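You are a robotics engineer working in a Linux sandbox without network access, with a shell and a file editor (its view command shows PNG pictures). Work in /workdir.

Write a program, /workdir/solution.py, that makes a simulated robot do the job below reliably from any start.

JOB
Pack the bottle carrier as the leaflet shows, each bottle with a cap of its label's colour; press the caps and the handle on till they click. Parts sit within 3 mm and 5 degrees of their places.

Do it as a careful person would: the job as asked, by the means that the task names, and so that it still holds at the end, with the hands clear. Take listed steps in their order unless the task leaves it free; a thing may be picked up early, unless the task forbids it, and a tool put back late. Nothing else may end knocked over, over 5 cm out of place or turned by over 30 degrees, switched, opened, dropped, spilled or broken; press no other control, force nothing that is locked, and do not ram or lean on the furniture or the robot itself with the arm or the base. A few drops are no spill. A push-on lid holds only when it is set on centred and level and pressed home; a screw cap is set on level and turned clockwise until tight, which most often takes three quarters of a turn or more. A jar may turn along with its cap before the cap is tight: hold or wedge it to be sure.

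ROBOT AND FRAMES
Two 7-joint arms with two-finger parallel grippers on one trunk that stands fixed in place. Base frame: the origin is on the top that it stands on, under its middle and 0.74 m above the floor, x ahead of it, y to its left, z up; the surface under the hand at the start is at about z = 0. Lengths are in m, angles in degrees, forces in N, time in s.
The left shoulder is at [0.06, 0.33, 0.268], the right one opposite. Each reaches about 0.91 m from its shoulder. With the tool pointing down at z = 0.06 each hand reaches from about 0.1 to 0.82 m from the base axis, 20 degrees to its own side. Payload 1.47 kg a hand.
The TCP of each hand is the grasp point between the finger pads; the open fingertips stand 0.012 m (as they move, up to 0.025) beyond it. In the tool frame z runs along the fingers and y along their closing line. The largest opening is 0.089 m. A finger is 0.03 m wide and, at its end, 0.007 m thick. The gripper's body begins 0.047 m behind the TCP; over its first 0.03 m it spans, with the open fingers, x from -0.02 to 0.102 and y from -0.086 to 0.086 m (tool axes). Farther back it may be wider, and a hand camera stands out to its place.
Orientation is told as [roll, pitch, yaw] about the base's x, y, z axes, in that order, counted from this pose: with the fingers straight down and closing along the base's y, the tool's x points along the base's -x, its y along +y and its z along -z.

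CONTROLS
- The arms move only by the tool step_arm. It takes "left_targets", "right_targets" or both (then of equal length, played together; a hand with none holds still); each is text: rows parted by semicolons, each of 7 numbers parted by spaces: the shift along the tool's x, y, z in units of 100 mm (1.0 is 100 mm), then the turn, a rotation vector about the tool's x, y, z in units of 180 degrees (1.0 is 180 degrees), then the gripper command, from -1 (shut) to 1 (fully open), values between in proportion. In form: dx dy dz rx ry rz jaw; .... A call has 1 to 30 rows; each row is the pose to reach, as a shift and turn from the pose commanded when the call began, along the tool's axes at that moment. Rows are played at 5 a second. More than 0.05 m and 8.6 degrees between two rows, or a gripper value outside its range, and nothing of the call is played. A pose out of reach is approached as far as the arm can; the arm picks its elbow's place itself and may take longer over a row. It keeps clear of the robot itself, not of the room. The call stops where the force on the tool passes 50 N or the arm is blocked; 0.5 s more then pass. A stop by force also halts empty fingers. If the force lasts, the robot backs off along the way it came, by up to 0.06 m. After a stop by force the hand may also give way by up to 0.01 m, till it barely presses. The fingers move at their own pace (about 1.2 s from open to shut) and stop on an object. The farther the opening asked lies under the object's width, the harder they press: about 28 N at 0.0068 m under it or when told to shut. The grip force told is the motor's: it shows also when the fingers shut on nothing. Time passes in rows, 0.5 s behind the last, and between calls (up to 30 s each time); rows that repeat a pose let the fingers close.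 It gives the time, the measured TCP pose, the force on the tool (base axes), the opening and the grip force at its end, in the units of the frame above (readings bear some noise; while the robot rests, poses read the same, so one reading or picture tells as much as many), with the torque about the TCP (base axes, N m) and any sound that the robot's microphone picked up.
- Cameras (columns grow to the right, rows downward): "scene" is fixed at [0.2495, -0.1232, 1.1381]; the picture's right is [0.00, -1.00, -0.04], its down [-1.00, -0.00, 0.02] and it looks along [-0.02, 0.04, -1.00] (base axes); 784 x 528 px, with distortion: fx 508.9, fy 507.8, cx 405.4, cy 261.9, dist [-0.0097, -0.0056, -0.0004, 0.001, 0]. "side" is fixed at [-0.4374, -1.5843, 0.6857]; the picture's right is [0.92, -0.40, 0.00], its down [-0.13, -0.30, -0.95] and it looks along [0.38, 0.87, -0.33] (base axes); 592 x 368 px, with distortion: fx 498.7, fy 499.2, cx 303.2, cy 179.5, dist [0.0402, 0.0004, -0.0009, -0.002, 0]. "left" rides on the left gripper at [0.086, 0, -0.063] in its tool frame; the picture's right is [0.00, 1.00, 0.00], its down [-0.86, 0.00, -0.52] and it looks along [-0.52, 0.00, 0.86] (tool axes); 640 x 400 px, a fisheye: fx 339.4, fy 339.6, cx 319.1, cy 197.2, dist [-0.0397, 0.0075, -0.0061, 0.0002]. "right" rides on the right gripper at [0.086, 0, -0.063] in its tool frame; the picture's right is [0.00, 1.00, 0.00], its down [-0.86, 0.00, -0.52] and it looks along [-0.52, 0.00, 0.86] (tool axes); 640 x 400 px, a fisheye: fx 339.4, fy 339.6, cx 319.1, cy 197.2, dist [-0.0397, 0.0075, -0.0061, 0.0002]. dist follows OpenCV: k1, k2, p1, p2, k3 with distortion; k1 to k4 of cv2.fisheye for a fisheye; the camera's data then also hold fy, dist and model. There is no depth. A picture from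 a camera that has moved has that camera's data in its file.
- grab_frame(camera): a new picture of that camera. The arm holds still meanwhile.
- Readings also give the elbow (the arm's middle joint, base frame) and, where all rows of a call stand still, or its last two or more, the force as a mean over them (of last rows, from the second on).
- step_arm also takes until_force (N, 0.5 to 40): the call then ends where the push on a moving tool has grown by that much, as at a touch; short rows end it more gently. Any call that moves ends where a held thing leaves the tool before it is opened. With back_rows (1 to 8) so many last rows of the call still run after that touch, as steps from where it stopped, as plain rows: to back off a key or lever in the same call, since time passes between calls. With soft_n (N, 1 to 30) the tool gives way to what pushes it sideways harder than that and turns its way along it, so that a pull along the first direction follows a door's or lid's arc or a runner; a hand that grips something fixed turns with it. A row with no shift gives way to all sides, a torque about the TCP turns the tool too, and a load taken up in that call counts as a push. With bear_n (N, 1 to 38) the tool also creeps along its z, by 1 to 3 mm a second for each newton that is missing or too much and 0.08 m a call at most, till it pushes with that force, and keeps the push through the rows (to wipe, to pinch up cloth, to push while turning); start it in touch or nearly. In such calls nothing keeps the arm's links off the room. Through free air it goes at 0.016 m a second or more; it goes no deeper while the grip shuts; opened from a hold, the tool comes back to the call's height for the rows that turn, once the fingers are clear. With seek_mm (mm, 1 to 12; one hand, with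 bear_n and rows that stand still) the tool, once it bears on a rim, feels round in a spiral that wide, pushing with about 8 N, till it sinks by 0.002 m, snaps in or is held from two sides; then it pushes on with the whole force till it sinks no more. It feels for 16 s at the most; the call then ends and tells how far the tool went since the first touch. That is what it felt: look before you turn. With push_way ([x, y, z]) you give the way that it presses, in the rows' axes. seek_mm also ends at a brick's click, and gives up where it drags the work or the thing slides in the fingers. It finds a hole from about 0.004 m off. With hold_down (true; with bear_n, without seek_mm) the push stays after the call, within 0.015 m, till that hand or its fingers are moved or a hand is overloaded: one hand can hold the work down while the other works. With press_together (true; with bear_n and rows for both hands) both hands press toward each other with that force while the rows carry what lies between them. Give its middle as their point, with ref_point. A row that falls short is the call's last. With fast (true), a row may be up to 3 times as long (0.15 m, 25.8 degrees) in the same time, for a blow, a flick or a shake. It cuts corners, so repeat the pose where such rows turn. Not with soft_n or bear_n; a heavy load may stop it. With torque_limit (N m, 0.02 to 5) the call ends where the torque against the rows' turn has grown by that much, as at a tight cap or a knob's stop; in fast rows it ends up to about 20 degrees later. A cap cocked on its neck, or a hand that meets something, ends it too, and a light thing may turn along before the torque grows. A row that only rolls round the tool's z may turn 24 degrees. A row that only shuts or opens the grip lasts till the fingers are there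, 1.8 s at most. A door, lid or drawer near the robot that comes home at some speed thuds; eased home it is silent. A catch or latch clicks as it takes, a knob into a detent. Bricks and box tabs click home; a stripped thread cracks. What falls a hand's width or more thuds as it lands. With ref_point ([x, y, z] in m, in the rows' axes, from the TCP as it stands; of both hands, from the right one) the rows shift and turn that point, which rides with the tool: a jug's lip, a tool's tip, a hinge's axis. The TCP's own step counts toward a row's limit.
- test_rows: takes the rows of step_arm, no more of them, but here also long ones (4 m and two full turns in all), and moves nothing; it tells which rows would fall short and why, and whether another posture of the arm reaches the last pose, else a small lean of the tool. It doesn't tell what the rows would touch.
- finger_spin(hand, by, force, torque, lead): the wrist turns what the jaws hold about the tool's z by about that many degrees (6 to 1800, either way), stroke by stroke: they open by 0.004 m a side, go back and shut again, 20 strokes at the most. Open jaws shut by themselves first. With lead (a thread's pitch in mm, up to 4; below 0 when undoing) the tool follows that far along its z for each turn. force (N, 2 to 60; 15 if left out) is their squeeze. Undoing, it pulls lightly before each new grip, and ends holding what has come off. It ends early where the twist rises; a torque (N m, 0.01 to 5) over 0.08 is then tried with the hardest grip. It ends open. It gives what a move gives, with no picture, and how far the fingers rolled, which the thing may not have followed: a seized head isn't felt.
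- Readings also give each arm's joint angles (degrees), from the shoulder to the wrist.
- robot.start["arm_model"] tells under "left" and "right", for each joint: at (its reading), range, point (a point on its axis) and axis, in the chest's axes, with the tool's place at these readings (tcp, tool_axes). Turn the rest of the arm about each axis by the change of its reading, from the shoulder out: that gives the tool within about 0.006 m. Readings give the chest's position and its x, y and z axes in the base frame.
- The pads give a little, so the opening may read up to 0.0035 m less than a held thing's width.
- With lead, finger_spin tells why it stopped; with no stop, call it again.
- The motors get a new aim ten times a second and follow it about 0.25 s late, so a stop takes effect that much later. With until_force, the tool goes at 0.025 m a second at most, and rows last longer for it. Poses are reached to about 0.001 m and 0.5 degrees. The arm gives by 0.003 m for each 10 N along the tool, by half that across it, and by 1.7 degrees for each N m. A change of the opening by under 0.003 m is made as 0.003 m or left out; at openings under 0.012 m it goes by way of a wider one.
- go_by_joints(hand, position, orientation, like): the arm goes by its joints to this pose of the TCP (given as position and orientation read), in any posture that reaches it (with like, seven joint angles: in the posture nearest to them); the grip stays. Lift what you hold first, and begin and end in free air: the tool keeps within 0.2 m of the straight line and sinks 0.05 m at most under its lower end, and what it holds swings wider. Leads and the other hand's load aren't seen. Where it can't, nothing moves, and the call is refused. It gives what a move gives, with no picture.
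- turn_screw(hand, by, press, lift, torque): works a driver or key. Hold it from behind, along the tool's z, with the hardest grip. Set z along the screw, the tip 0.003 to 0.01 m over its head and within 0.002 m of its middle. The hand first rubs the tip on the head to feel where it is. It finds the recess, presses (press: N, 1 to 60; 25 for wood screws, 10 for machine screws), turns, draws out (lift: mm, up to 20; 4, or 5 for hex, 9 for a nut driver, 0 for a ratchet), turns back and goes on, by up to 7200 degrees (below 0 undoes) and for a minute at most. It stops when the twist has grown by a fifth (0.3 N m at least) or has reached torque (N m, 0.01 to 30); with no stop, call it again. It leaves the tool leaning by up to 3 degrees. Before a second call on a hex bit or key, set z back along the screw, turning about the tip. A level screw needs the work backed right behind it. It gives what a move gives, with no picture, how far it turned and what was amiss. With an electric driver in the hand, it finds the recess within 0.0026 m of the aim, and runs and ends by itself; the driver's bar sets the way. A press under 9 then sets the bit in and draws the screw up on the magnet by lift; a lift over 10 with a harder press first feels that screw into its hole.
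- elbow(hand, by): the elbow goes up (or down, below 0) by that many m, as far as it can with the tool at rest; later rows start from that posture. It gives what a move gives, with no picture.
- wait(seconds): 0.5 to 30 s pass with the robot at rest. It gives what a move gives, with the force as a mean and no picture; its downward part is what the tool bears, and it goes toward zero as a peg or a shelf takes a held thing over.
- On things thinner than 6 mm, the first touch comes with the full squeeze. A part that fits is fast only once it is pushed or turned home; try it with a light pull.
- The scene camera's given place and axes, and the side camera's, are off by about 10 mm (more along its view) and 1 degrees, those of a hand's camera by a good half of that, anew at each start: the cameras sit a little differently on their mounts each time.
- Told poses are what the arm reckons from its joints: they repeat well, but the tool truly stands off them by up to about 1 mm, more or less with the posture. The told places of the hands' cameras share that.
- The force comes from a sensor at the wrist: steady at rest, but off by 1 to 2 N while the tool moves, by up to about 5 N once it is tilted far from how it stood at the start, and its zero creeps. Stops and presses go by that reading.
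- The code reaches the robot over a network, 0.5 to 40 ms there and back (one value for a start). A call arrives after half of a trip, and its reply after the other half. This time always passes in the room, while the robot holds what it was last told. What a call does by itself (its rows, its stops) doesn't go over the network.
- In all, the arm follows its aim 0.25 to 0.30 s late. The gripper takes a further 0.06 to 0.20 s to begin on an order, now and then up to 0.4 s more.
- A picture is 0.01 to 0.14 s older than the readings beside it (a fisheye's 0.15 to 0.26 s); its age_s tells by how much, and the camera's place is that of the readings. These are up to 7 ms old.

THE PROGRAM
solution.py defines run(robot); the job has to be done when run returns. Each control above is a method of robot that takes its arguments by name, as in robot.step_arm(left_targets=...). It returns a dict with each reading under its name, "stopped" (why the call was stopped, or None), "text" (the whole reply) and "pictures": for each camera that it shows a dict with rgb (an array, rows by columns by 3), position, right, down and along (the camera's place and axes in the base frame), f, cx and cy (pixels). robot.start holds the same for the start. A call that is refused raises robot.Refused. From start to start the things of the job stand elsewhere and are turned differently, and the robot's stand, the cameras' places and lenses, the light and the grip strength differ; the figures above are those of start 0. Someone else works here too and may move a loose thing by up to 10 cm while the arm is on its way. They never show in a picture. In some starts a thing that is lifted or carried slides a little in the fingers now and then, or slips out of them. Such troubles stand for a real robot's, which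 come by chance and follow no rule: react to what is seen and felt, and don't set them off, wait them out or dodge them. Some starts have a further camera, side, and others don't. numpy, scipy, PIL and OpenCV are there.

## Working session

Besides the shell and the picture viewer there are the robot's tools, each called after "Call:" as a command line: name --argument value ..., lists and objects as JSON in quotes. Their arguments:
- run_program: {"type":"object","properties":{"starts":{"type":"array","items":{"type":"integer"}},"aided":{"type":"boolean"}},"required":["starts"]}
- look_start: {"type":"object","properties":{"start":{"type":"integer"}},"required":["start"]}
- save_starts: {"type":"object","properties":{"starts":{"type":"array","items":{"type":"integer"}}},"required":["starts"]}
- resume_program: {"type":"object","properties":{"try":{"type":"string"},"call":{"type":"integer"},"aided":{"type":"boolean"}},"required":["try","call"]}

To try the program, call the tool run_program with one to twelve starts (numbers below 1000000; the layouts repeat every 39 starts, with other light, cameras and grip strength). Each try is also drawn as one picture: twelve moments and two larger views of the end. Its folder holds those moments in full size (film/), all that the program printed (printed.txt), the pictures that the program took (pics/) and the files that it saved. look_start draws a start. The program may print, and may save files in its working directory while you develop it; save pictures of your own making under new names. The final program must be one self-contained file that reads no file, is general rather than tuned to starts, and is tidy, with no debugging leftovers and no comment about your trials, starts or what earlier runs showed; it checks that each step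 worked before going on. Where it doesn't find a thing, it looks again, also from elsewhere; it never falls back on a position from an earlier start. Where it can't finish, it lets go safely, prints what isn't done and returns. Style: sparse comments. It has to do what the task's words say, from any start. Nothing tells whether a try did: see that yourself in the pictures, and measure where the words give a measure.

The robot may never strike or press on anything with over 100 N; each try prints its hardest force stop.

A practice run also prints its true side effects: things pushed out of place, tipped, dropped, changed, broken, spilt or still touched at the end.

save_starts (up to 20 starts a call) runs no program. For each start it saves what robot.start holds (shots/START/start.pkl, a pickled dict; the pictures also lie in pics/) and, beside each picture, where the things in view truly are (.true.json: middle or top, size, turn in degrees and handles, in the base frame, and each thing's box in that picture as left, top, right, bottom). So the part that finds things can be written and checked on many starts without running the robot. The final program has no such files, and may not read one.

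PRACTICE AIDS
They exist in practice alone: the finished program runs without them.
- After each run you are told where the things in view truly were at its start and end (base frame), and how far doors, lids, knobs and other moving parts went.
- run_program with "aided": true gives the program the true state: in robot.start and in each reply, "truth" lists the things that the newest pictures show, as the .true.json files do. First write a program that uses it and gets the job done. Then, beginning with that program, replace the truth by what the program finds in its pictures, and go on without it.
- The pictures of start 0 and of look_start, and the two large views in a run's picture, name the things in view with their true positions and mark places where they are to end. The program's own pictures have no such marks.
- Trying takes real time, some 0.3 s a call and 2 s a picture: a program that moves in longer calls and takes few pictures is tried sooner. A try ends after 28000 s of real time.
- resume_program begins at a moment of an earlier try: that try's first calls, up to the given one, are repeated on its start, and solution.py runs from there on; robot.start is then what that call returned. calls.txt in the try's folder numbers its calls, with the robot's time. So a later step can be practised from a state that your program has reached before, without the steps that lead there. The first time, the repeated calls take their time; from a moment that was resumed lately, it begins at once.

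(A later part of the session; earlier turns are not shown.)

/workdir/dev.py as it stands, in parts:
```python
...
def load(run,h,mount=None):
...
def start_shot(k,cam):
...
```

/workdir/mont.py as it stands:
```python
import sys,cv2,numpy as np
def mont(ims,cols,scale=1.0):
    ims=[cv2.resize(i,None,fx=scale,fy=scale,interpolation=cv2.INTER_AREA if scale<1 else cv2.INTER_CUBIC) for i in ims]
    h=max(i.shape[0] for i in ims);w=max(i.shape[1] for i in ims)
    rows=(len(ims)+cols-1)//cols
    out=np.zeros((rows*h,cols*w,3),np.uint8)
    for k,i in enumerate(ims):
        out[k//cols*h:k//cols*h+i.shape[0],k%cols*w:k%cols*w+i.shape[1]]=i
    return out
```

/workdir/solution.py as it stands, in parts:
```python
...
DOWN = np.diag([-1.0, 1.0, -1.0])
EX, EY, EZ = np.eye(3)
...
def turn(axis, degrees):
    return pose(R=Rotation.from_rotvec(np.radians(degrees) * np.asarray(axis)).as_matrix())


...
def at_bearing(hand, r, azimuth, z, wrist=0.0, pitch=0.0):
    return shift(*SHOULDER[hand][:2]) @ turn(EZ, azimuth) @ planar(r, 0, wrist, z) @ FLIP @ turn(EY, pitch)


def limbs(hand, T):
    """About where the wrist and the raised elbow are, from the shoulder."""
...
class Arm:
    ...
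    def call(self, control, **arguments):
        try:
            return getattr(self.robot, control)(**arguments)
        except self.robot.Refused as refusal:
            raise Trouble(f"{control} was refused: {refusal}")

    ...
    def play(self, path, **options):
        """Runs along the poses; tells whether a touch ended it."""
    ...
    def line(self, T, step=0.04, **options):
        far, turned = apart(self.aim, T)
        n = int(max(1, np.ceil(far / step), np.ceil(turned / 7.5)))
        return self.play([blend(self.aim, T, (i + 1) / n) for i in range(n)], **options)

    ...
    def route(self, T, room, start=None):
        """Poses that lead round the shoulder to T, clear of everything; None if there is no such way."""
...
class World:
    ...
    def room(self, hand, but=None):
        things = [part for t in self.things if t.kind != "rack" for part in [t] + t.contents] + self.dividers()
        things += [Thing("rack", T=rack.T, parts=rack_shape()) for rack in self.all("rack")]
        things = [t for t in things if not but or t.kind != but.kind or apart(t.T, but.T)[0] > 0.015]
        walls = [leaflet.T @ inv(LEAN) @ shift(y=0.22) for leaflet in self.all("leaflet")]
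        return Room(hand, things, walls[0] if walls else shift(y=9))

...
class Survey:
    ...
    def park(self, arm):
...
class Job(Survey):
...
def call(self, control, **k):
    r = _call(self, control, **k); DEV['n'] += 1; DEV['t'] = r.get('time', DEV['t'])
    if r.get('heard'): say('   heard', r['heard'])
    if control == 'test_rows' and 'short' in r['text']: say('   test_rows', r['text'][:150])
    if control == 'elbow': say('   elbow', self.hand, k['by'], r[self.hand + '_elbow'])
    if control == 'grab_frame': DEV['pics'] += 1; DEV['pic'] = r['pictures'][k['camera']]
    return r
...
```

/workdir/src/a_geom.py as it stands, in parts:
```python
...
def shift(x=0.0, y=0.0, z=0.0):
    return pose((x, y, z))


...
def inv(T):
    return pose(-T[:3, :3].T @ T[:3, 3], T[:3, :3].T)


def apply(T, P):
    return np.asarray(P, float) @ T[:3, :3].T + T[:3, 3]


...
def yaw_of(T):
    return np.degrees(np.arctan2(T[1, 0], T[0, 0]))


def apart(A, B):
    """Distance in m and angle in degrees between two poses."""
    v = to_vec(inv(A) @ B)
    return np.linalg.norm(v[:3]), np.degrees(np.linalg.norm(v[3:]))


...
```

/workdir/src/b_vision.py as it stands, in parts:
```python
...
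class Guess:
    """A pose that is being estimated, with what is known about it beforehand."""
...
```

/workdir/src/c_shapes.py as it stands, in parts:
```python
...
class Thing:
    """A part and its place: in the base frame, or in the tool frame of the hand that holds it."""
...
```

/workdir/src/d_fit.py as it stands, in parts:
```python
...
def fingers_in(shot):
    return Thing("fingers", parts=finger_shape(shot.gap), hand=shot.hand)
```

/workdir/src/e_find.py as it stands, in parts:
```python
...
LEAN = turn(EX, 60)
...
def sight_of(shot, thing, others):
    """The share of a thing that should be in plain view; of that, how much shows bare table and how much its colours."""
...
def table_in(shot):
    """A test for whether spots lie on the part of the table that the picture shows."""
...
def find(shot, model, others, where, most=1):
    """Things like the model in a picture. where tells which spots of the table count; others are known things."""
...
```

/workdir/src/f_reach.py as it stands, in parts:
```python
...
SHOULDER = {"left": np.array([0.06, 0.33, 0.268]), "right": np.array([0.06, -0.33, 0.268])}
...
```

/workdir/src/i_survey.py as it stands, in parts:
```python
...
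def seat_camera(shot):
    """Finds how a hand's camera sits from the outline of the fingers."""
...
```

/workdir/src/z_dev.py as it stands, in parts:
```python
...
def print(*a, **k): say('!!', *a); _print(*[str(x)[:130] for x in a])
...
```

```bash
cd /workdir; cat > t30.py <<'E'
from dev import *
from multiprocessing import Pool
LAY=pickle.load(open('lay.pkl','rb'))
def one(k):
    L=[T for kind,c,T in LAY[k] if kind=='leaflet']; out=''
    if L:
        W=L[0]@inv(LEAN)@shift(y=0.22)
        out+='%2d n=%4.0f dl=%.2f dr=%.2f '%(k,yaw_of(W)+90,-apply(inv(W),SHOULDER['left'])[1],-apply(inv(W),SHOULDER['right'])[1])
    else: out+='%2d none '%k
    for cam in ('left','right','scene'):
        s=start_shot(k,cam)
        if s.hand: s.mount=Guess(np.eye(4),(0.004,0.004,0.009,0.5,0.5,0.5)); seat_camera(s)
        f=find(s,Thing('leaflet'),[fingers_in(s)] if s.hand else [],table_in(s))
        out+=' | '+(('%s %.2f seen%.2f err%4.0f'%(cam[0],f[0].merit,sight_of(s,f[0],[])[0],1e3*apart(f[0].T,L[0])[0] if L else -1)) if f else ' '*23)
    return out
if __name__=='__main__':
    for r in Pool(2).map(one,range(39)): print(r)
E
time python t30.py
```

```text
 0 n=   1 dl=0.59 dr=0.60  | l 0.42 seen1.00 err   6 | r 0.72 seen0.75 err   7 | s 0.47 seen1.00 err  23
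 1 n=   4 dl=0.65 dr=0.69  | l 0.51 seen1.00 err   8 | r 0.71 seen0.67 err  10 | s 0.37 seen1.00 err   5
 2 n=   4 dl=0.64 dr=0.68  | l 0.54 seen1.00 err   4 |                         | s 0.59 seen0.88 err  28
 3 n=   3 dl=0.69 dr=0.73  | l 0.47 seen0.97 err  11 | r 0.45 seen1.00 err   9 | s 0.30 seen0.99 err  16
 4 n=   4 dl=0.66 dr=0.71  | l 0.52 seen0.89 err  14 | r 0.47 seen0.81 err  15 | s 0.38 seen1.00 err  12
 5 n=   1 dl=0.67 dr=0.69  | l 0.47 seen0.79 err  15 | r 0.52 seen0.90 err  15 |                        
 6 n=   1 dl=0.67 dr=0.68  | l 0.51 seen0.88 err  21 | r 0.40 seen1.00 err  22 | s 0.43 seen0.89 err  26
 7 n=  -4 dl=0.70 dr=0.65  | l 0.54 seen0.83 err   3 | r 0.54 seen1.00 err   3 | s 0.42 seen0.68 err   7
 8 n=  -2 dl=0.68 dr=0.66  | l 0.50 seen0.92 err   2 | r 0.39 seen1.00 err   1 | s 0.56 seen0.78 err  11
 9 n=  -3 dl=0.64 dr=0.61  | l 0.53 seen1.00 err   5 | r 0.60 seen0.99 err   3 | s 0.42 seen0.73 err  23
10 n=  86 dl=0.15 dr=0.81  | l 0.61 seen0.94 err   3 | r 0.47 seen0.33 err   7 | s 0.42 seen1.00 err   8
11 n=  -3 dl=0.65 dr=0.61  | l 0.64 seen0.88 err   1 | r 0.62 seen0.99 err   4 | s 0.48 seen0.70 err  30
12 n=   8 dl=0.65 dr=0.75  |                         | r 0.45 seen1.00 err   7 | s 0.43 seen0.95 err  14
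13 n=  -5 dl=0.73 dr=0.67  | l 0.49 seen0.91 err   6 | r 0.57 seen0.88 err   8 | s 0.29 seen1.00 err  18
14 n=   1 dl=0.68 dr=0.70  | l 0.53 seen0.98 err  17 | r 0.55 seen0.91 err  15 | s 0.46 seen0.95 err  48
15 n=  -1 dl=0.71 dr=0.70  | l 0.58 seen0.92 err   4 | r 0.52 seen0.87 err   2 |                        
16 n=   4 dl=0.67 dr=0.71  | l 0.43 seen1.00 err   2 | r 0.47 seen0.98 err   1 | s 0.28 seen1.00 err  31
17 n=  48 dl=0.17 dr=0.66  | l 0.39 seen0.99 err  11 | r 0.51 seen0.70 err  10 | s 0.61 seen1.00 err  38
18 n=  -0 dl=0.66 dr=0.66  | l 0.39 seen1.00 err   3 | r 0.49 seen0.93 err   3 | s 0.56 seen1.00 err  43
19 n=   4 dl=0.63 dr=0.68  | l 0.48 seen0.98 err   8 | r 0.50 seen0.92 err   6 | s 0.40 seen0.86 err  21
20 n=   3 dl=0.64 dr=0.67  | l 0.50 seen0.93 err   3 |                         | s 0.63 seen1.00 err  35
21 n=  -4 dl=0.69 dr=0.65  | l 0.56 seen0.94 err   2 | r 0.75 seen0.81 err   6 |                        
22 n=  -1 dl=0.64 dr=0.63  | l 0.52 seen1.00 err  11 |                         | s 0.66 seen1.00 err  23
23 n=   4 dl=0.66 dr=0.71  | l 0.50 seen0.87 err   5 | r 0.46 seen0.89 err   2 | s 0.35 seen0.92 err  13
24 n=  -1 dl=0.65 dr=0.64  | l 0.48 seen0.90 err  12 | r 0.46 seen0.90 err   8 | s 0.38 seen1.00 err  12
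25 n=  -2 dl=0.66 dr=0.64  | l 0.53 seen0.88 err   4 | r 0.53 seen0.93 err   6 |                        
26 n=  -2 dl=0.67 dr=0.65  | l 0.38 seen1.00 err  15 |                         | s 0.80 seen0.69 err   6
27 n=  -1 dl=0.68 dr=0.67  | l 0.49 seen0.91 err   4 | r 0.50 seen0.94 err   4 | s 0.32 seen0.94 err  18
28 n=   5 dl=0.68 dr=0.73  | l 0.56 seen0.91 err  10 | r 0.46 seen1.00 err   9 | s 0.36 seen1.00 err  26
29 n=   3 dl=0.65 dr=0.69  | l 0.53 seen0.98 err   7 | r 0.51 seen0.91 err  11 | s 0.48 seen0.86 err  10
30 n=   3 dl=0.68 dr=0.71  | l 0.51 seen0.87 err   8 | r 0.53 seen0.88 err   7 | s 0.39 seen1.00 err  13
31 n=   1 dl=0.67 dr=0.68  | l 0.67 seen0.88 err   5 | r 0.59 seen0.79 err   3 |                        
32 n=   1 dl=0.68 dr=0.69  | l 0.43 seen1.00 err   6 | r 0.47 seen0.89 err   6 | s 0.30 seen0.53 err  15
33 n= 143 dl=0.13 dr=0.53  |                         |                         | s 0.36 seen0.85 err   0
34 n=   0 dl=0.64 dr=0.64  | l 0.55 seen0.95 err   2 | r 0.40 seen1.00 err   3 | s 0.31 seen0.94 err  14
35 n=  -1 dl=0.67 dr=0.65  | l 0.60 seen0.87 err  10 | r 0.40 seen1.00 err   6 | s 0.34 seen1.00 err  12
36 n=   4 dl=0.62 dr=0.66  | l 0.55 seen0.89 err   6 | r 0.56 seen0.99 err   3 | s 0.47 seen1.00 err   7
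37 n=  -2 dl=0.62 dr=0.60  | l 0.56 seen1.00 err   2 | r 0.73 seen0.60 err   7 |                        
38 n=  -5 dl=0.69 dr=0.64  | l 0.42 seen0.91 err   5 | r 0.47 seen0.92 err   4 | s 0.38 seen1.00 err  18
real	1m30.279s
user	2m51.859s
sys	0m3.259s
```

```bash
cd /workdir; cat src/[a-y]_*.py > solution.py; cat >> solution.py <<'E'

np.set_printoptions(suppress=True, precision=2, linewidth=220)
def run(robot):
    f = open('log.txt', 'w')
    def say(*a): print(*a, file=f, flush=True)
    say({k: np.array(v).round(3).tolist() for k, v in robot.start['arm_model']['left'].items()})
    say({k: np.array(v).round(3).tolist() for k, v in robot.start['arm_model']['right'].items() if k in ('at', 'range')})
    j = Job(robot); a = j.arms['left']; room = j.world.room('left')
    j.park(j.arms['right'])
    def rep(tag):
        b = a.bearing; e = np.array(a.reply['left_elbow']) - SHOULDER['left']; u = turn(EZ, -b[1])[:3, :3] @ e
        say(tag, 't%.1f' % a.reply['time'], b, 'elbow', u, 'best', turn(EZ, -b[1])[:3, :3] @ limbs('left', a.aim)[1], np.array(a.reply['left_joint angles']).round(0), 'err', np.round(apart(a.pose, a.aim), 4))
    def go(*b):
        p = a.route(at_bearing('left', *b), room)
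        for i in range(0, len(p), 4): a.play(p[i:i + 4]); rep('  row')
    def up(): a.reply = a.call('elbow', hand='left', by=0.3); rep('up')
    rep('start'); go(0.45, 0, 0.36, 0, 0); up(); go(0.45, 0, 0.36, 120, 0); up(); go(0.45, 0, 0.36, 0, 0); up(); go(0.45, -50, 0.36, 0, 0); up(); go(0.35, -50, 0.36, -70, 30); up()
    def gj(*b):
        T = at_bearing('left', *b); q = np.array(a.reply['left_joint angles']); c = a.bearing
        like = q.copy(); like[0] += q[2] + (b[1] - c[1]) * np.sign(robot.start['arm_model']['left']['axis'][0][2]); like[2] = like[4] = 0; like[6] = a.wrist_sense * b[3]
        try:
            a.reply = a.call('go_by_joints', hand='left', position=T[:3, 3].tolist(), orientation=Rotation.from_matrix(T[:3, :3] @ DOWN).as_euler('xyz', degrees=True).tolist(), like=like.tolist())
            a.aim = T; rep('gj'); say('     ', like.round(0), a.reply['text'][:100].replace('\n', ' '))
        except Trouble as t: say(t)
    gj(0.45, 0, 0.36, 0, 0); gj(0.45, 0, 0.36, 120, 0); gj(0.6, -30, 0.3, -120, 0); gj(0.35, -50, 0.36, -70, 30); gj(0.35, -40, 0.36, -60, 30); gj(0.2, -40, 0.36, 60, -20)
    a.line(shift(z=0.02) @ a.aim); rep('line')
E
```

```text
(no output)
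```

Call:
run_program --starts '[2]'

```text
start 2: the program crashed; ended at 0 s after 0 calls; force stops 0; side effects: none; picture: runs/023_start2/film.png
truly, at the start (base frame, m): wooden bottle carrier middle [0.229, -0.234, 0.089], turned 179.0 degrees; long divider middle [0.406, -0.417, 0.038], turned -116.0 degrees; short divider middle [0.335, -0.382, 0.038], turned -116.0 degrees; short divider middle [0.371, -0.4, 0.038], turned -116.0 degrees; oil bottle middle [0.102, 0.12, 0.063], turned 87.0 degrees; oil bottle middle [0.295, 0.03, 0.063], turned -43.0 degrees; vinegar bottle middle [0.284, 0.15, 0.063], turned -50.0 degrees; vinegar bottle middle [0.056, -0.088, 0.063], turned 115.0 degrees; must bottle middle [0.377, -0.168, 0.063], turned -58.0 degrees; must bottle middle [0.487, 0.029, 0.063], turned 46.0 degrees; green bottle cap middle [0.203, -0.374, 0.014], turned -151.0 degrees; green bottle cap middle [0.322, -0.548, 0.014], turned 81.0 degrees; red bottle cap middle [0.128, -0.608, 0.014], turned 119.0 degrees; red bottle cap middle [0.296, -0.494, 0.014], turned -100.0 degrees; blue bottle cap middle [0.251, -0.347, 0.014], turned -101.0 degrees; blue bottle cap middle [0.392, -0.611, 0.014], turned -178.0 degrees
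truly, at the end (base frame, m): wooden bottle carrier middle [0.229, -0.234, 0.089], turned 179.0 degrees; long divider middle [0.406, -0.417, 0.038], turned -116.0 degrees; short divider middle [0.335, -0.382, 0.038], turned -116.0 degrees; short divider middle [0.371, -0.4, 0.038], turned -116.0 degrees; oil bottle middle [0.102, 0.12, 0.063], turned 87.0 degrees; oil bottle middle [0.295, 0.03, 0.063], turned -43.0 degrees; vinegar bottle middle [0.284, 0.15, 0.063], turned -50.0 degrees; vinegar bottle middle [0.056, -0.088, 0.063], turned 115.0 degrees; must bottle middle [0.377, -0.168, 0.063], turned -58.0 degrees; must bottle middle [0.487, 0.029, 0.063], turned 46.0 degrees; green bottle cap middle [0.203, -0.374, 0.014], turned -151.0 degrees; green bottle cap middle [0.322, -0.548, 0.014], turned 81.0 degrees; red bottle cap middle [0.128, -0.608, 0.014], turned 119.0 degrees; red bottle cap middle [0.296, -0.494, 0.014], turned -100.0 degrees; blue bottle cap middle [0.251, -0.347, 0.014], turned -101.0 degrees; blue bottle cap middle [0.392, -0.611, 0.014], turned -178.0 degrees
Traceback (most recent call last):
  File "solution.py", line 1643, in run
    say({k: np.array(v).round(3).tolist() for k, v in robot.start['arm_model']['left'].items()})
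            ~~~~~~~~~~~~~~~~~^^^
numpy._core._exceptions._UFuncOutputCastingError: Cannot cast ufunc 'multiply' output from dtype('float64') to dtype('bool') with casting rule 'same_kind'
```

```bash
cd /workdir; cat runs/023_start2/log.txt | cut -c1-900
```

```text
(no output)
```

```bash
cd /workdir && ls && wc -l src/*.py && cat build.sh ed.py
```

```text
__pycache__
ba0.py
build.sh
cam.py
chk.py
dev.py
ed.py
ex1.py
ex2.py
ex3.py
ex4.py
ex5.py
ex6.py
ex7.py
ex8.py
ex9.py
exb2.py
exbase.py
lay.pkl
leaf.pkl
leaf_left.pkl
leaf_scene.pkl
m13.npy
m13.pkl
mont.py
o1.txt
o2.txt
pics
rect.py
runs
sh.py
shots
solution.py
src
start0
t1.pkl
t1.py
t10.py
t11.py
t12.py
t13.py
t14.py
t15.py
t16.py
t17.py
t18.py
t19.py
t2.py
t20.py
t21.py
t22.py
t23.py
t24.py
t25.py
t26.py
t27.py
t28.py
t29.py
t3.py
t30.py
t4.py
t5.py
t6.py
t7.py
t8.py
t9.py
v
  227 src/a_geom.py
  125 src/b_vision.py
  134 src/c_shapes.py
  114 src/d_fit.py
  141 src/e_find.py
  132 src/f_reach.py
  169 src/g_arm.py
   91 src/h_world.py
  143 src/i_survey.py
  361 src/j_job.py
   89 src/z_dev.py
 1726 total
#!/bin/bash
cd /workdir
if [ "$1" = final ]; then cat src/[a-y]_*.py | grep -v '# dev$' > solution.py; else cat src/[a-z]_*.py > solution.py; fi
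if [ -n "$1" ] && [ "$1" != final ]; then echo "STATE = '$(base64 -w0 $1)'" >> solution.py; fi
python -m py_compile solution.py && python chk.py; wc -l solution.py
def sub(f,a,b):
    f='/workdir/src/'+f; s=open(f).read(); assert s.count(a)==1,(f,s.count(a),a); open(f,'w').write(s.replace(a,b))
def between(f,a,b,new):
    f='/workdir/src/'+f; s=open(f).read(); assert s.count(a)==1,(f,s.count(a),a); i=s.index(a); j=s.index(b,i+len(a)) if b else len(s); open(f,'w').write(s[:i]+new+s[j:])
```

```bash
cd /workdir && cat src/a_geom.py src/b_vision.py src/c_shapes.py
```

```text
"""Packs the bottle carrier: dividers, bottles, caps and handle, in the leaflet's order."""
import collections
import copy
import functools
import heapq
import itertools

import cv2
import numpy as np
from scipy.spatial.transform import Rotation

HANDS = ("left", "right")
DOWN = np.diag([-1.0, 1.0, -1.0])
EX, EY, EZ = np.eye(3)


# ---------------------------------------------------------------- poses

def unit(v):
    return v / (np.linalg.norm(v, axis=-1, keepdims=True) + 1e-12)


def circle(n):
    a = np.linspace(0, 2 * np.pi, n, endpoint=False)
    return np.stack([np.cos(a), np.sin(a), 0 * a], 1)


def pose(p=(0, 0, 0), R=None):
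    T = np.eye(4)
    T[:3, 3] = p
    if R is not None:
        T[:3, :3] = R
    return T


def shift(x=0.0, y=0.0, z=0.0):
    return pose((x, y, z))


def turn(axis, degrees):
    return pose(R=Rotation.from_rotvec(np.radians(degrees) * np.asarray(axis)).as_matrix())


def planar(x, y, yaw=0.0, z=0.0):
    return shift(x, y, z) @ turn(EZ, yaw)


def inv(T):
    return pose(-T[:3, :3].T @ T[:3, 3], T[:3, :3].T)


def apply(T, P):
    return np.asarray(P, float) @ T[:3, :3].T + T[:3, 3]


def to_vec(T):
    return np.r_[T[:3, 3], Rotation.from_matrix(T[:3, :3]).as_rotvec()]


def from_vec(v):
    return pose(v[:3], Rotation.from_rotvec(v[3:]).as_matrix())


def twist(F):
    """Maps a small motion of the frame F to the same motion in the frame that F is told in."""
    R = F[:3, :3]
    return np.block([[R, np.cross(F[:3, 3], R.T).T], [np.zeros((3, 3)), R]])


def yaw_of(T):
    return np.degrees(np.arctan2(T[1, 0], T[0, 0]))


def apart(A, B):
    """Distance in m and angle in degrees between two poses."""
    v = to_vec(inv(A) @ B)
    return np.linalg.norm(v[:3]), np.degrees(np.linalg.norm(v[3:]))


def blend(A, B, s):
    return A @ from_vec(s * to_vec(inv(A) @ B))


def read_pose(reply, hand):
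    R = Rotation.from_euler("xyz", reply[hand + "_orientation"], degrees=True).as_matrix()
    return pose(reply[hand + "_position"], R @ DOWN)


# ---------------------------------------------------------------- solids

class Box:
    def __init__(self, x, y, z, skin, bevel=0.0):
        lo, hi = np.sort([x, y, z], axis=1).T
        self.mid, self.half = (lo + hi) / 2, (hi - lo) / 2
        self.skin, self.bevel = skin, bevel

    def depth(self, eye, rays):
        """How far along each ray it is hit."""
        k = 1 / np.where(np.abs(rays) < 1e-9, 1e-9, rays)
        mid, half = (self.mid - eye) * k, np.abs(self.half * k)
        near, far = (mid - half).max(-1), (mid + half).min(-1)
        return np.where((near < far) & (near > 0), near, np.inf)

    def distance(self, P):
        d = np.abs(P - self.mid) - self.half
        return np.linalg.norm(np.maximum(d, 0), axis=-1) + np.minimum(d.max(-1), 0)

    def surface(self, step):
        """Points of the surface, with outward normals as long as the area they stand for."""
        out = []
        for a, s in itertools.product(range(3), (-1, 1)):
            n = np.maximum(np.ceil(2 * self.half / step), 1).astype(int)
            ticks = [(np.arange(k) + 0.5) * 2 / k - 1 for k in n]
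            ticks[a] = [s]
            P = np.array(list(itertools.product(*ticks))) * self.half + self.mid
            area = 4 * self.half.prod() / self.half[a] / len(P)
            out.append(np.stack([P, 0 * P + s * area * np.eye(3)[a]]))
        return np.concatenate(out, 1)

    def cloud(self, step):
        """Points of the surface, edges included."""
        ticks = [np.linspace(-1, 1, 2 + int(2 * h / step)) for h in self.half]
        P = np.stack(np.meshgrid(*ticks), -1).reshape(-1, 3)
        return P[np.abs(P).max(1) > 0.999] * self.half + self.mid

    def outline(self, eye, step):
        """Points of the silhouette, with its tangents and outward normals."""
        out, core, rel = [], self.half - self.bevel, eye - self.mid
        for a, b, c in ((0, 1, 2), (1, 2, 0), (2, 0, 1)):
            for sb, sc in itertools.product((-1, 1), repeat=2):
                if (sb * rel[b] > core[b]) == (sc * rel[c] > core[c]):
                    continue
                n = max(1, int(2 * core[a] / step))
                P = np.zeros((n, 3))
                P[:, a] = (np.arange(n) + 0.5 - n / 2) * 2 * core[a] / n
                P[:, b], P[:, c] = sb * core[b], sc * core[c]
                T = np.tile(np.eye(3)[a], (n, 1))
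                N = unit(np.cross(T, P - rel))
                N *= np.sign(sb * N[:, b] + sc * N[:, c])[:, None]
                out.append(np.stack([self.mid + P + self.bevel * N, T, N]))
        return np.concatenate(out, 1) if out else np.zeros((3, 0, 3))


class Rod:
    """An upright cylinder."""

    def __init__(self, r, z, skin, bevel=0.0, x=0.0):
        self.mid = np.array([x, 0, (z[0] + z[1]) / 2])
        self.half = np.array([r, r, abs(z[1] - z[0]) / 2])
        self.skin, self.bevel = skin, bevel

    def depth(self, eye, rays):
        e = eye - self.mid
        a = (rays[..., :2] ** 2).sum(-1) + 1e-12
        b = rays[..., :2] @ e[:2] / a
        disc = b * b - (e[:2] @ e[:2] - self.half[0] ** 2) / a
        root = np.sqrt(np.maximum(disc, 0))
        k = 1 / np.where(np.abs(rays[..., 2]) < 1e-9, 1e-9, rays[..., 2])
        near = np.maximum(-b - root, -e[2] * k - np.abs(self.half[2] * k))
        far = np.minimum(-b + root, -e[2] * k + np.abs(self.half[2] * k))
        return np.where((disc > 0) & (near < far) & (near > 0), near, np.inf)

    def distance(self, P):
        Q = P - self.mid
        side = np.hypot(Q[..., 0], Q[..., 1]) - self.half[0]
        end = np.abs(Q[..., 2]) - self.half[2]
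        return np.hypot(np.maximum(side, 0), np.maximum(end, 0)) + np.minimum(np.maximum(side, end), 0)

    def surface(self, step):
        r, h = self.half[0], self.half[2]
        U, n = circle(max(8, int(2 * np.pi * r / step))), int(np.ceil(2 * h / step))
        out = [(r * U + EZ * h * (2 * i + 1 - n) / n, U * 4 * np.pi * r * h / n / len(U)) for i in range(n)]
        out += [(k * r * U + s * h * EZ, 0 * U + s * EZ * np.pi * r * r / 2 / len(U))
                for s in (-1, 1) for k in (0.5, 0.87)]
        P, N = np.concatenate(out, 1)
        return np.stack([P + self.mid, N])

    def cloud(self, step):
        rim = self.half[0] * circle(max(8, int(2 * np.pi * self.half[0] / step)))
        heights = np.linspace(-1, 1, 2 + int(2 * self.half[2] / step)) * self.half[2]
        return np.concatenate([rim + z * EZ for z in heights] + [rim / 2 + heights[-1] * EZ]) + self.mid

    def outline(self, eye, step):
        r, h, rel = self.half[0] - self.bevel, self.half[2] - self.bevel, eye - self.mid
        out_way = circle(max(12, int(2 * np.pi * r / step)))
        rows = []
        for s in (-1, 1):
            U = out_way[(out_way @ rel > r) != (s * rel[2] > h)]
            rows.append((r * U + s * h * EZ, np.cross(EZ, U), U + s * EZ))
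        away = np.hypot(rel[0], rel[1])
        if away > r:
            n = max(1, int(2 * h / step))
            for s in (-1, 1):
                b = np.arctan2(rel[1], rel[0]) + s * np.arccos(r / away)
                U = np.tile([np.cos(b), np.sin(b), 0], (n, 1))
                rows.append((r * U + np.outer((np.arange(n) + 0.5 - n / 2) * 2 * h / n, EZ), U * 0 + EZ, U))
        P, T, U = (np.concatenate(v) for v in zip(*rows))
        N = unit(np.cross(T, P - rel))
        N *= np.sign((N * U).sum(1))[:, None]
        return np.stack([self.mid + P + self.bevel * N, T, N])


class Ring(Rod):
    """The border of a round mark on a level face; or of a band round a rod, at its top (1) or foot (-1)."""

    def __init__(self, r, z, skin, border=0):
        super().__init__(r, (z, z + 1e-5), skin)
        self.border = border

    def outline(self, eye, step):
        U = circle(max(16, int(2 * np.pi * self.half[0] / step)))
        U = U[U @ unit((eye - self.mid) * (1, 1, 0)) > 0.5] if self.border else U
        P, T = self.mid + self.half[0] * U, np.cross(EZ, U)
        N = unit(np.cross(T, P - eye))
        return np.stack([P, T, N * np.sign((N * (self.border * EZ if self.border else U)).sum(1))[:, None]])


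class Hole(Ring):
    """The border of a round hole in a level face."""

    def __init__(self, r, x, z, skin):
        super().__init__(r, z, skin)
        self.mid[0] = x

    def outline(self, eye, step):
        P, T, N = super().outline(eye, step)
        return np.stack([P, T, -N])


# ---------------------------------------------------------------- cameras

LENS = shift(0.0859, 0.0, -0.0638) @ turn(EY, -31.165) @ turn(EZ, 90)


class Guess:
    """A pose that is being estimated, with what is known about it beforehand."""

    def __init__(self, T, spread):
        self.T = T.copy()
        self.expect(spread)

    def expect(self, spread, frame=np.eye(4)):
        """Spread in m and degrees, along the axes of a frame that is told in the pose's own; zero fixes an axis."""
        root = twist(inv(frame)) / np.maximum(np.r_[spread[:3], np.radians(spread[3:])], 1e-7)[:, None]
        self.prior, self.info = self.T.copy(), root.T @ root


def ramp(v, lo, hi):
    return np.clip((v - lo) / (hi - lo), 0, 1)


def balance(rgb):
    """The picture in units of the colour of the green table top."""
    v = cv2.blur(rgb, (5, 5))[::4, ::4].reshape(-1, 3) + 1
    tone = np.log(v[:, ::2] / v[:, 1:2])
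    greenish = (tone < (-0.02, 0)).all(1) & (tone > (-0.4, -0.5)).all(1) & (v[:, 1] > 40)
    top = greenish if greenish.sum() > 50 else np.ones(len(v), bool)
    for width in (0.1, 0.06):
        off = np.linalg.norm(tone - np.median(tone[top], 0), axis=1)
        top = top & (off <= max(width, np.percentile(off[top], 20)))
    r, b = np.exp(np.median(tone[top], 0))
    return rgb / (np.array([r, 1, b]) * np.percentile(v[top, 1], 65)).astype(np.float32)


def classify(image):
    """How much each pixel looks like each material."""
    v = cv2.GaussianBlur(image, (0, 0), 0.8) + 0.05
    r, b, light = np.log(v[..., 0] / v[..., 1]), np.log(v[..., 2] / v[..., 1]), v.max(-1)
    lit = ramp(light, 0.12, 0.25)
    red = ramp(r + 1.5 * b, 0.45, 0.7) * ramp(r, 0.42, 0.6) * lit
    grey = ramp(np.hypot(r - 0.15, b - 0.17), 0.22, 0.12) * ramp(r + b, 0.1, 0.2)
    return {
        "table": ramp(np.hypot(r, b), 0.16, 0.08) * ramp(r + b, 0.2, 0.1) * ramp(light, 0.25, 0.45),
        "red": red,
        "blue": ramp(b - r, 0.2, 0.4) * ramp(b, 0.22, 0.38) * lit,
        "green": ramp(r + b, -0.17, -0.36) * ramp(r, 0.32, 0.22) * lit,
        "wood": ramp(r - b, 0.25, 0.45) * ramp(r, 0.2, 0.3) * (1 - red) * lit,
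        "paper": grey * ramp(light, 0.8, 1.2),
        "ink": ramp(r - b, 0.1, 0.2) * ramp(r, 0.18, 0.26) + ramp(np.hypot(r, b), 0.3, 0.45) * (r < 0.18),
        "black": ramp(light, 0.85, 0.6),
    }


class Shot:
    """One picture. Its camera stands at base @ error @ lens @ mount."""

    def __init__(self, pic, mount, hand=None, tool=None, gap=0.0):
        self.image = balance(np.asarray(pic["rgb"], np.float32)[..., :3])
        self.looks = classify(self.image)
        self.size = np.array(self.image.shape[1::-1])
        self.f = np.array([pic["f"], pic.get("fy", pic["f"])])
        self.c = np.array([pic["cx"], pic["cy"]])
        self.k = np.r_[np.asarray(pic.get("dist", []), float), np.zeros(5)][:5]
        self.fisheye = pic.get("model") == "fisheye"
        self.hand, self.gap, self.mount = hand, gap, mount
        self.lens = LENS if hand else np.eye(4)
        u, _, v = np.linalg.svd(np.stack([pic["right"], pic["down"], pic["along"]], 1))
        self.base = tool if hand else pose(pic["position"], u @ v)
        self.error = Guess(np.eye(4), (0.0005,) * 3 + (0.1,) * 3)

    @property
    def tool(self):
        return self.base @ self.error.T

    @property
    def camera(self):
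        return self.tool @ self.lens @ self.mount.T

    def pixel(self, X):
        """Pixels of points given in the camera's frame."""
        k = self.k
        if self.fisheye:
            r = np.hypot(X[..., 0], X[..., 1]) + 1e-12
            t = np.minimum(np.arctan2(r, X[..., 2]), 1.45)
            q = t * t
            m = X[..., :2] * (t * (1 + q * (k[0] + q * (k[1] + q * (k[2] + q * k[3])))) / r)[..., None]
        else:
            m = X[..., :2] / np.maximum(X[..., 2:], 1e-3)
            q = np.minimum((m * m).sum(-1, keepdims=True), 2.0)
            m = m * (1 + q * (k[0] + q * (k[1] + q * k[4])) + 2 * (m @ k[[3, 2]])[..., None]) + q * k[[3, 2]]
        return m * self.f + self.c

    def project(self, P):
        return self.pixel(apply(inv(self.camera), P))

    def rays(self, uv):
        """Directions of pixels in the base frame."""
        m = (np.asarray(uv, float) - self.c) / self.f
        d = np.linalg.norm(m, axis=-1, keepdims=True) + 1e-12
        t, k = d.copy(), self.k
        for _ in range(6):
            q = t * t
            t = d / (1 + q * (k[0] + q * (k[1] + (q * (k[2] + q * k[3]) if self.fisheye else 0))))
        t = t if self.fisheye else np.arctan(t)
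        return np.concatenate([m / d * np.sin(t), np.cos(t)], -1) @ self.camera[:3, :3].T

    def on_plane(self, uv, z):
        d, eye = self.rays(uv), self.camera[:3, 3]
        return eye + d * (z - eye[2]) / np.minimum(d[..., 2:], -1e-3)

    def inside(self, uv, margin=0):
        ok = ((uv > margin) & (uv < self.size - 1 - margin)).all(-1)
        return ok & (np.linalg.norm((uv - self.c) / self.f, axis=-1) < 1.0) if self.fisheye else ok


def sample(image, uv):
    """Bilinear samples at uv of any shape."""
    flat = uv.reshape(-1, 2).astype(np.float32)
    n = len(flat)
    flat = np.r_[flat, np.zeros((-n % 1024 + 1024 * (n == 0), 2), np.float32)].reshape(-1, 1024, 2)
    out = cv2.remap(image, flat, None, cv2.INTER_LINEAR, borderMode=cv2.BORDER_REPLICATE)
    return out.reshape((-1,) + image.shape[2:])[:n].reshape(uv.shape[:-1] + image.shape[2:])


# ---------------------------------------------------------------- the parts, each standing on z = 0

RIM, FLOOR, POST, PEG, PEG_X = 0.072, 0.008, 0.166, 0.178, 0.086
CELL_X, CELL_Y = 0.049, 0.0245
HALF = {"long": 0.0735, "short": 0.049}
HEIGHT = {"long": 0.06, "short": 0.06, "bottle": 0.125, "cap": 0.027, "handle": 0.016}
RACK = (("short", -0.04), ("short", 0.0), ("long", 0.04))
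COLOURS = ("green", "red", "blue")


def both(v):
    return -v, v


def carrier_shape():
    parts = [Box(both(0.079), both(0.0545), (0, RIM), "wood", 0.0005)]
    for s in (-1, 1):
        parts += [Box((s * 0.079, s * 0.093), both(0.013), (0, POST), "wood", 0.0015),
                  Rod(0.004, (POST, PEG), "wood", 0.0008, s * PEG_X)]
    return parts


def divider_shape(kind, y=0.0, z=0.0):
    half, across = HALF[kind], (y - 0.0025, y + 0.0025)
    low, high = (z, z + 0.03), (z + 0.03, z + 0.06)
    if kind == "long":
        spans = [(both(half), low), ((-half, -0.0275), high), (both(0.0215), high), ((0.0275, half), high)]
    else:
        spans = [(both(half), high), ((-half, -0.003), low), ((0.003, half), low)]
    return [Box(x, across, up, "wood", 0.0004) for x, up in spans]


def rack_shape(slots=()):
    parts = [Box(both(0.018), both(0.057), (0, FLOOR), "wood")]
    parts += [Box(both(0.018), (y - 0.011, y + 0.011), (FLOOR, 0.022), "wood") for _, y in RACK]
    return parts + [part for kind, y in slots for part in divider_shape(kind, y, FLOOR)]


def bottle_shape(colour):
    return [Rod(0.021, (0, 0.048), None, 0.001), Rod(0.021, (0.048, 0.074), colour, 0.001),
            Rod(0.019, (0.074, 0.081), colour, 0.002), Rod(0.015, (0.081, 0.092), None, 0.003),
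            Ring(0.021, 0.021, colour, 1), Ring(0.021, 0.0485, colour, -1), Ring(0.017, 0.083, colour, 1),
            Rod(0.0095, (0.092, 0.125), None, 0.001), Ring(0.007, 0.125, "wood")]


def leaflet_shape():
    """The sheet in its own plane: x to the reader's right, y up the page."""
    parts = [Box(both(0.21), (0, 0.3), (-0.003, 0), "paper")]
    for x, y, wide, high in [(0.107, 0.048, 0.047, 0.034), (-0.102, 0.045, 0.02, 0.025)] + [
            (x, y, 0.016, 0.011) for x in (-0.152, -0.051, 0.05, 0.15) for y in (0.127, 0.215)]:
        parts.append(Box((x - wide, x + wide), (y - high, y + high), (-0.001, 0.0002), "ink"))
    return parts


def tip(gap):
    """How far the fingertips stand beyond the grasp point."""
    return np.sqrt(0.055 ** 2 - (gap / 2 - 0.009) ** 2) - 0.0324


def finger_shape(gap):
    parts, end = [], tip(gap)
    for s in (-1, 1):
        for x, y, z, skin in ((0.0146, (0, 0.002), (-0.04, 0.0003), "black"),
                              (0.015, (0.002, 0.007), (-0.043, 0), "black"),
                              (0.0083, (0.006, 0.0132), (-0.043, -0.0102), "black"),
                              (0.02, (0, 0.018), (-0.07, -0.029), None),
                              (0.012, (0, 0.05), (-0.07, -0.038), None)):
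            parts.append(Box(both(x), s * (gap / 2 + np.array(y)), end + np.array(z), skin))
    return parts


@functools.lru_cache
def shape(kind, colour=None):
    if kind in HALF:
        return divider_shape(kind)
    return {"carrier": carrier_shape, "rack": lambda: rack_shape(RACK), "leaflet": leaflet_shape,
            "bottle": lambda: bottle_shape(colour),
            "cap": lambda: [Rod(0.012, (0, 0.027), colour, 0.0008)],
            "handle": lambda: [Box(both(0.1), both(0.012), (0, 0.016), "wood", 0.0003),
                               *(Hole(0.0042, x, 0.016, "wood") for x in both(PEG_X))]}[kind]()


class Thing:
    """A part and its place: in the base frame, or in the tool frame of the hand that holds it."""

    def __init__(self, kind, colour=None, T=np.eye(4), parts=None, hand=None):
        self.kind, self.colour, self.hand = kind, colour, hand
        self.parts = parts or shape(kind, colour)
        self.place = Guess(T, (0,) * 6)
        self.packed = []

    def samples(self):
        """Points and normals of the outer surface, by skin."""
        found = {}
        for part in self.parts:
            P, N = part.surface(max(0.009, np.sort(part.half)[1] / 3.5))
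            bare = np.all([p.distance(P + 1e-4 * unit(N)) > 0 for p in self.parts], 0)
            if part.skin and not getattr(part, "border", 0) and not isinstance(part, Hole):
                found.setdefault(part.skin, []).append(np.stack([P, N])[:, bare])
        return {skin: np.concatenate(v, 1).astype(np.float32) for skin, v in found.items()}

    def cloud(self):
        P = np.concatenate([p.cloud(0.015 if p.half.max() > 0.12 else 0.006) for p in self.parts])
        return P[(np.abs(P[:, :2]) > (0.07, 0.046)).any(1)] if self.kind == "carrier" else P

    def at(self, T):
        """The same thing in another place."""
        other = copy.copy(self)
        other.place = Guess(T, (0,) * 6)
        return other

    def __str__(self):
        return f"{self.colour} {self.kind}" if self.colour else self.kind + " divider" * (self.kind in HALF)

    @property
    def T(self):
        return self.place.T

    @property
    def contents(self):
        return [t.at(self.T @ t.T) for t in self.packed]

    def seen_from(self, shot):
        """Its pose in the frame of the picture's camera."""
        return inv(shot.lens @ shot.mount.T if self.hand else shot.camera) @ self.T

    def depth(self, shot, rays):
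        back = inv(self.seen_from(shot))
        rays = rays @ back[:3, :3].T
        return np.min([p.depth(back[:3, 3], rays) for p in self.parts], 0)
```

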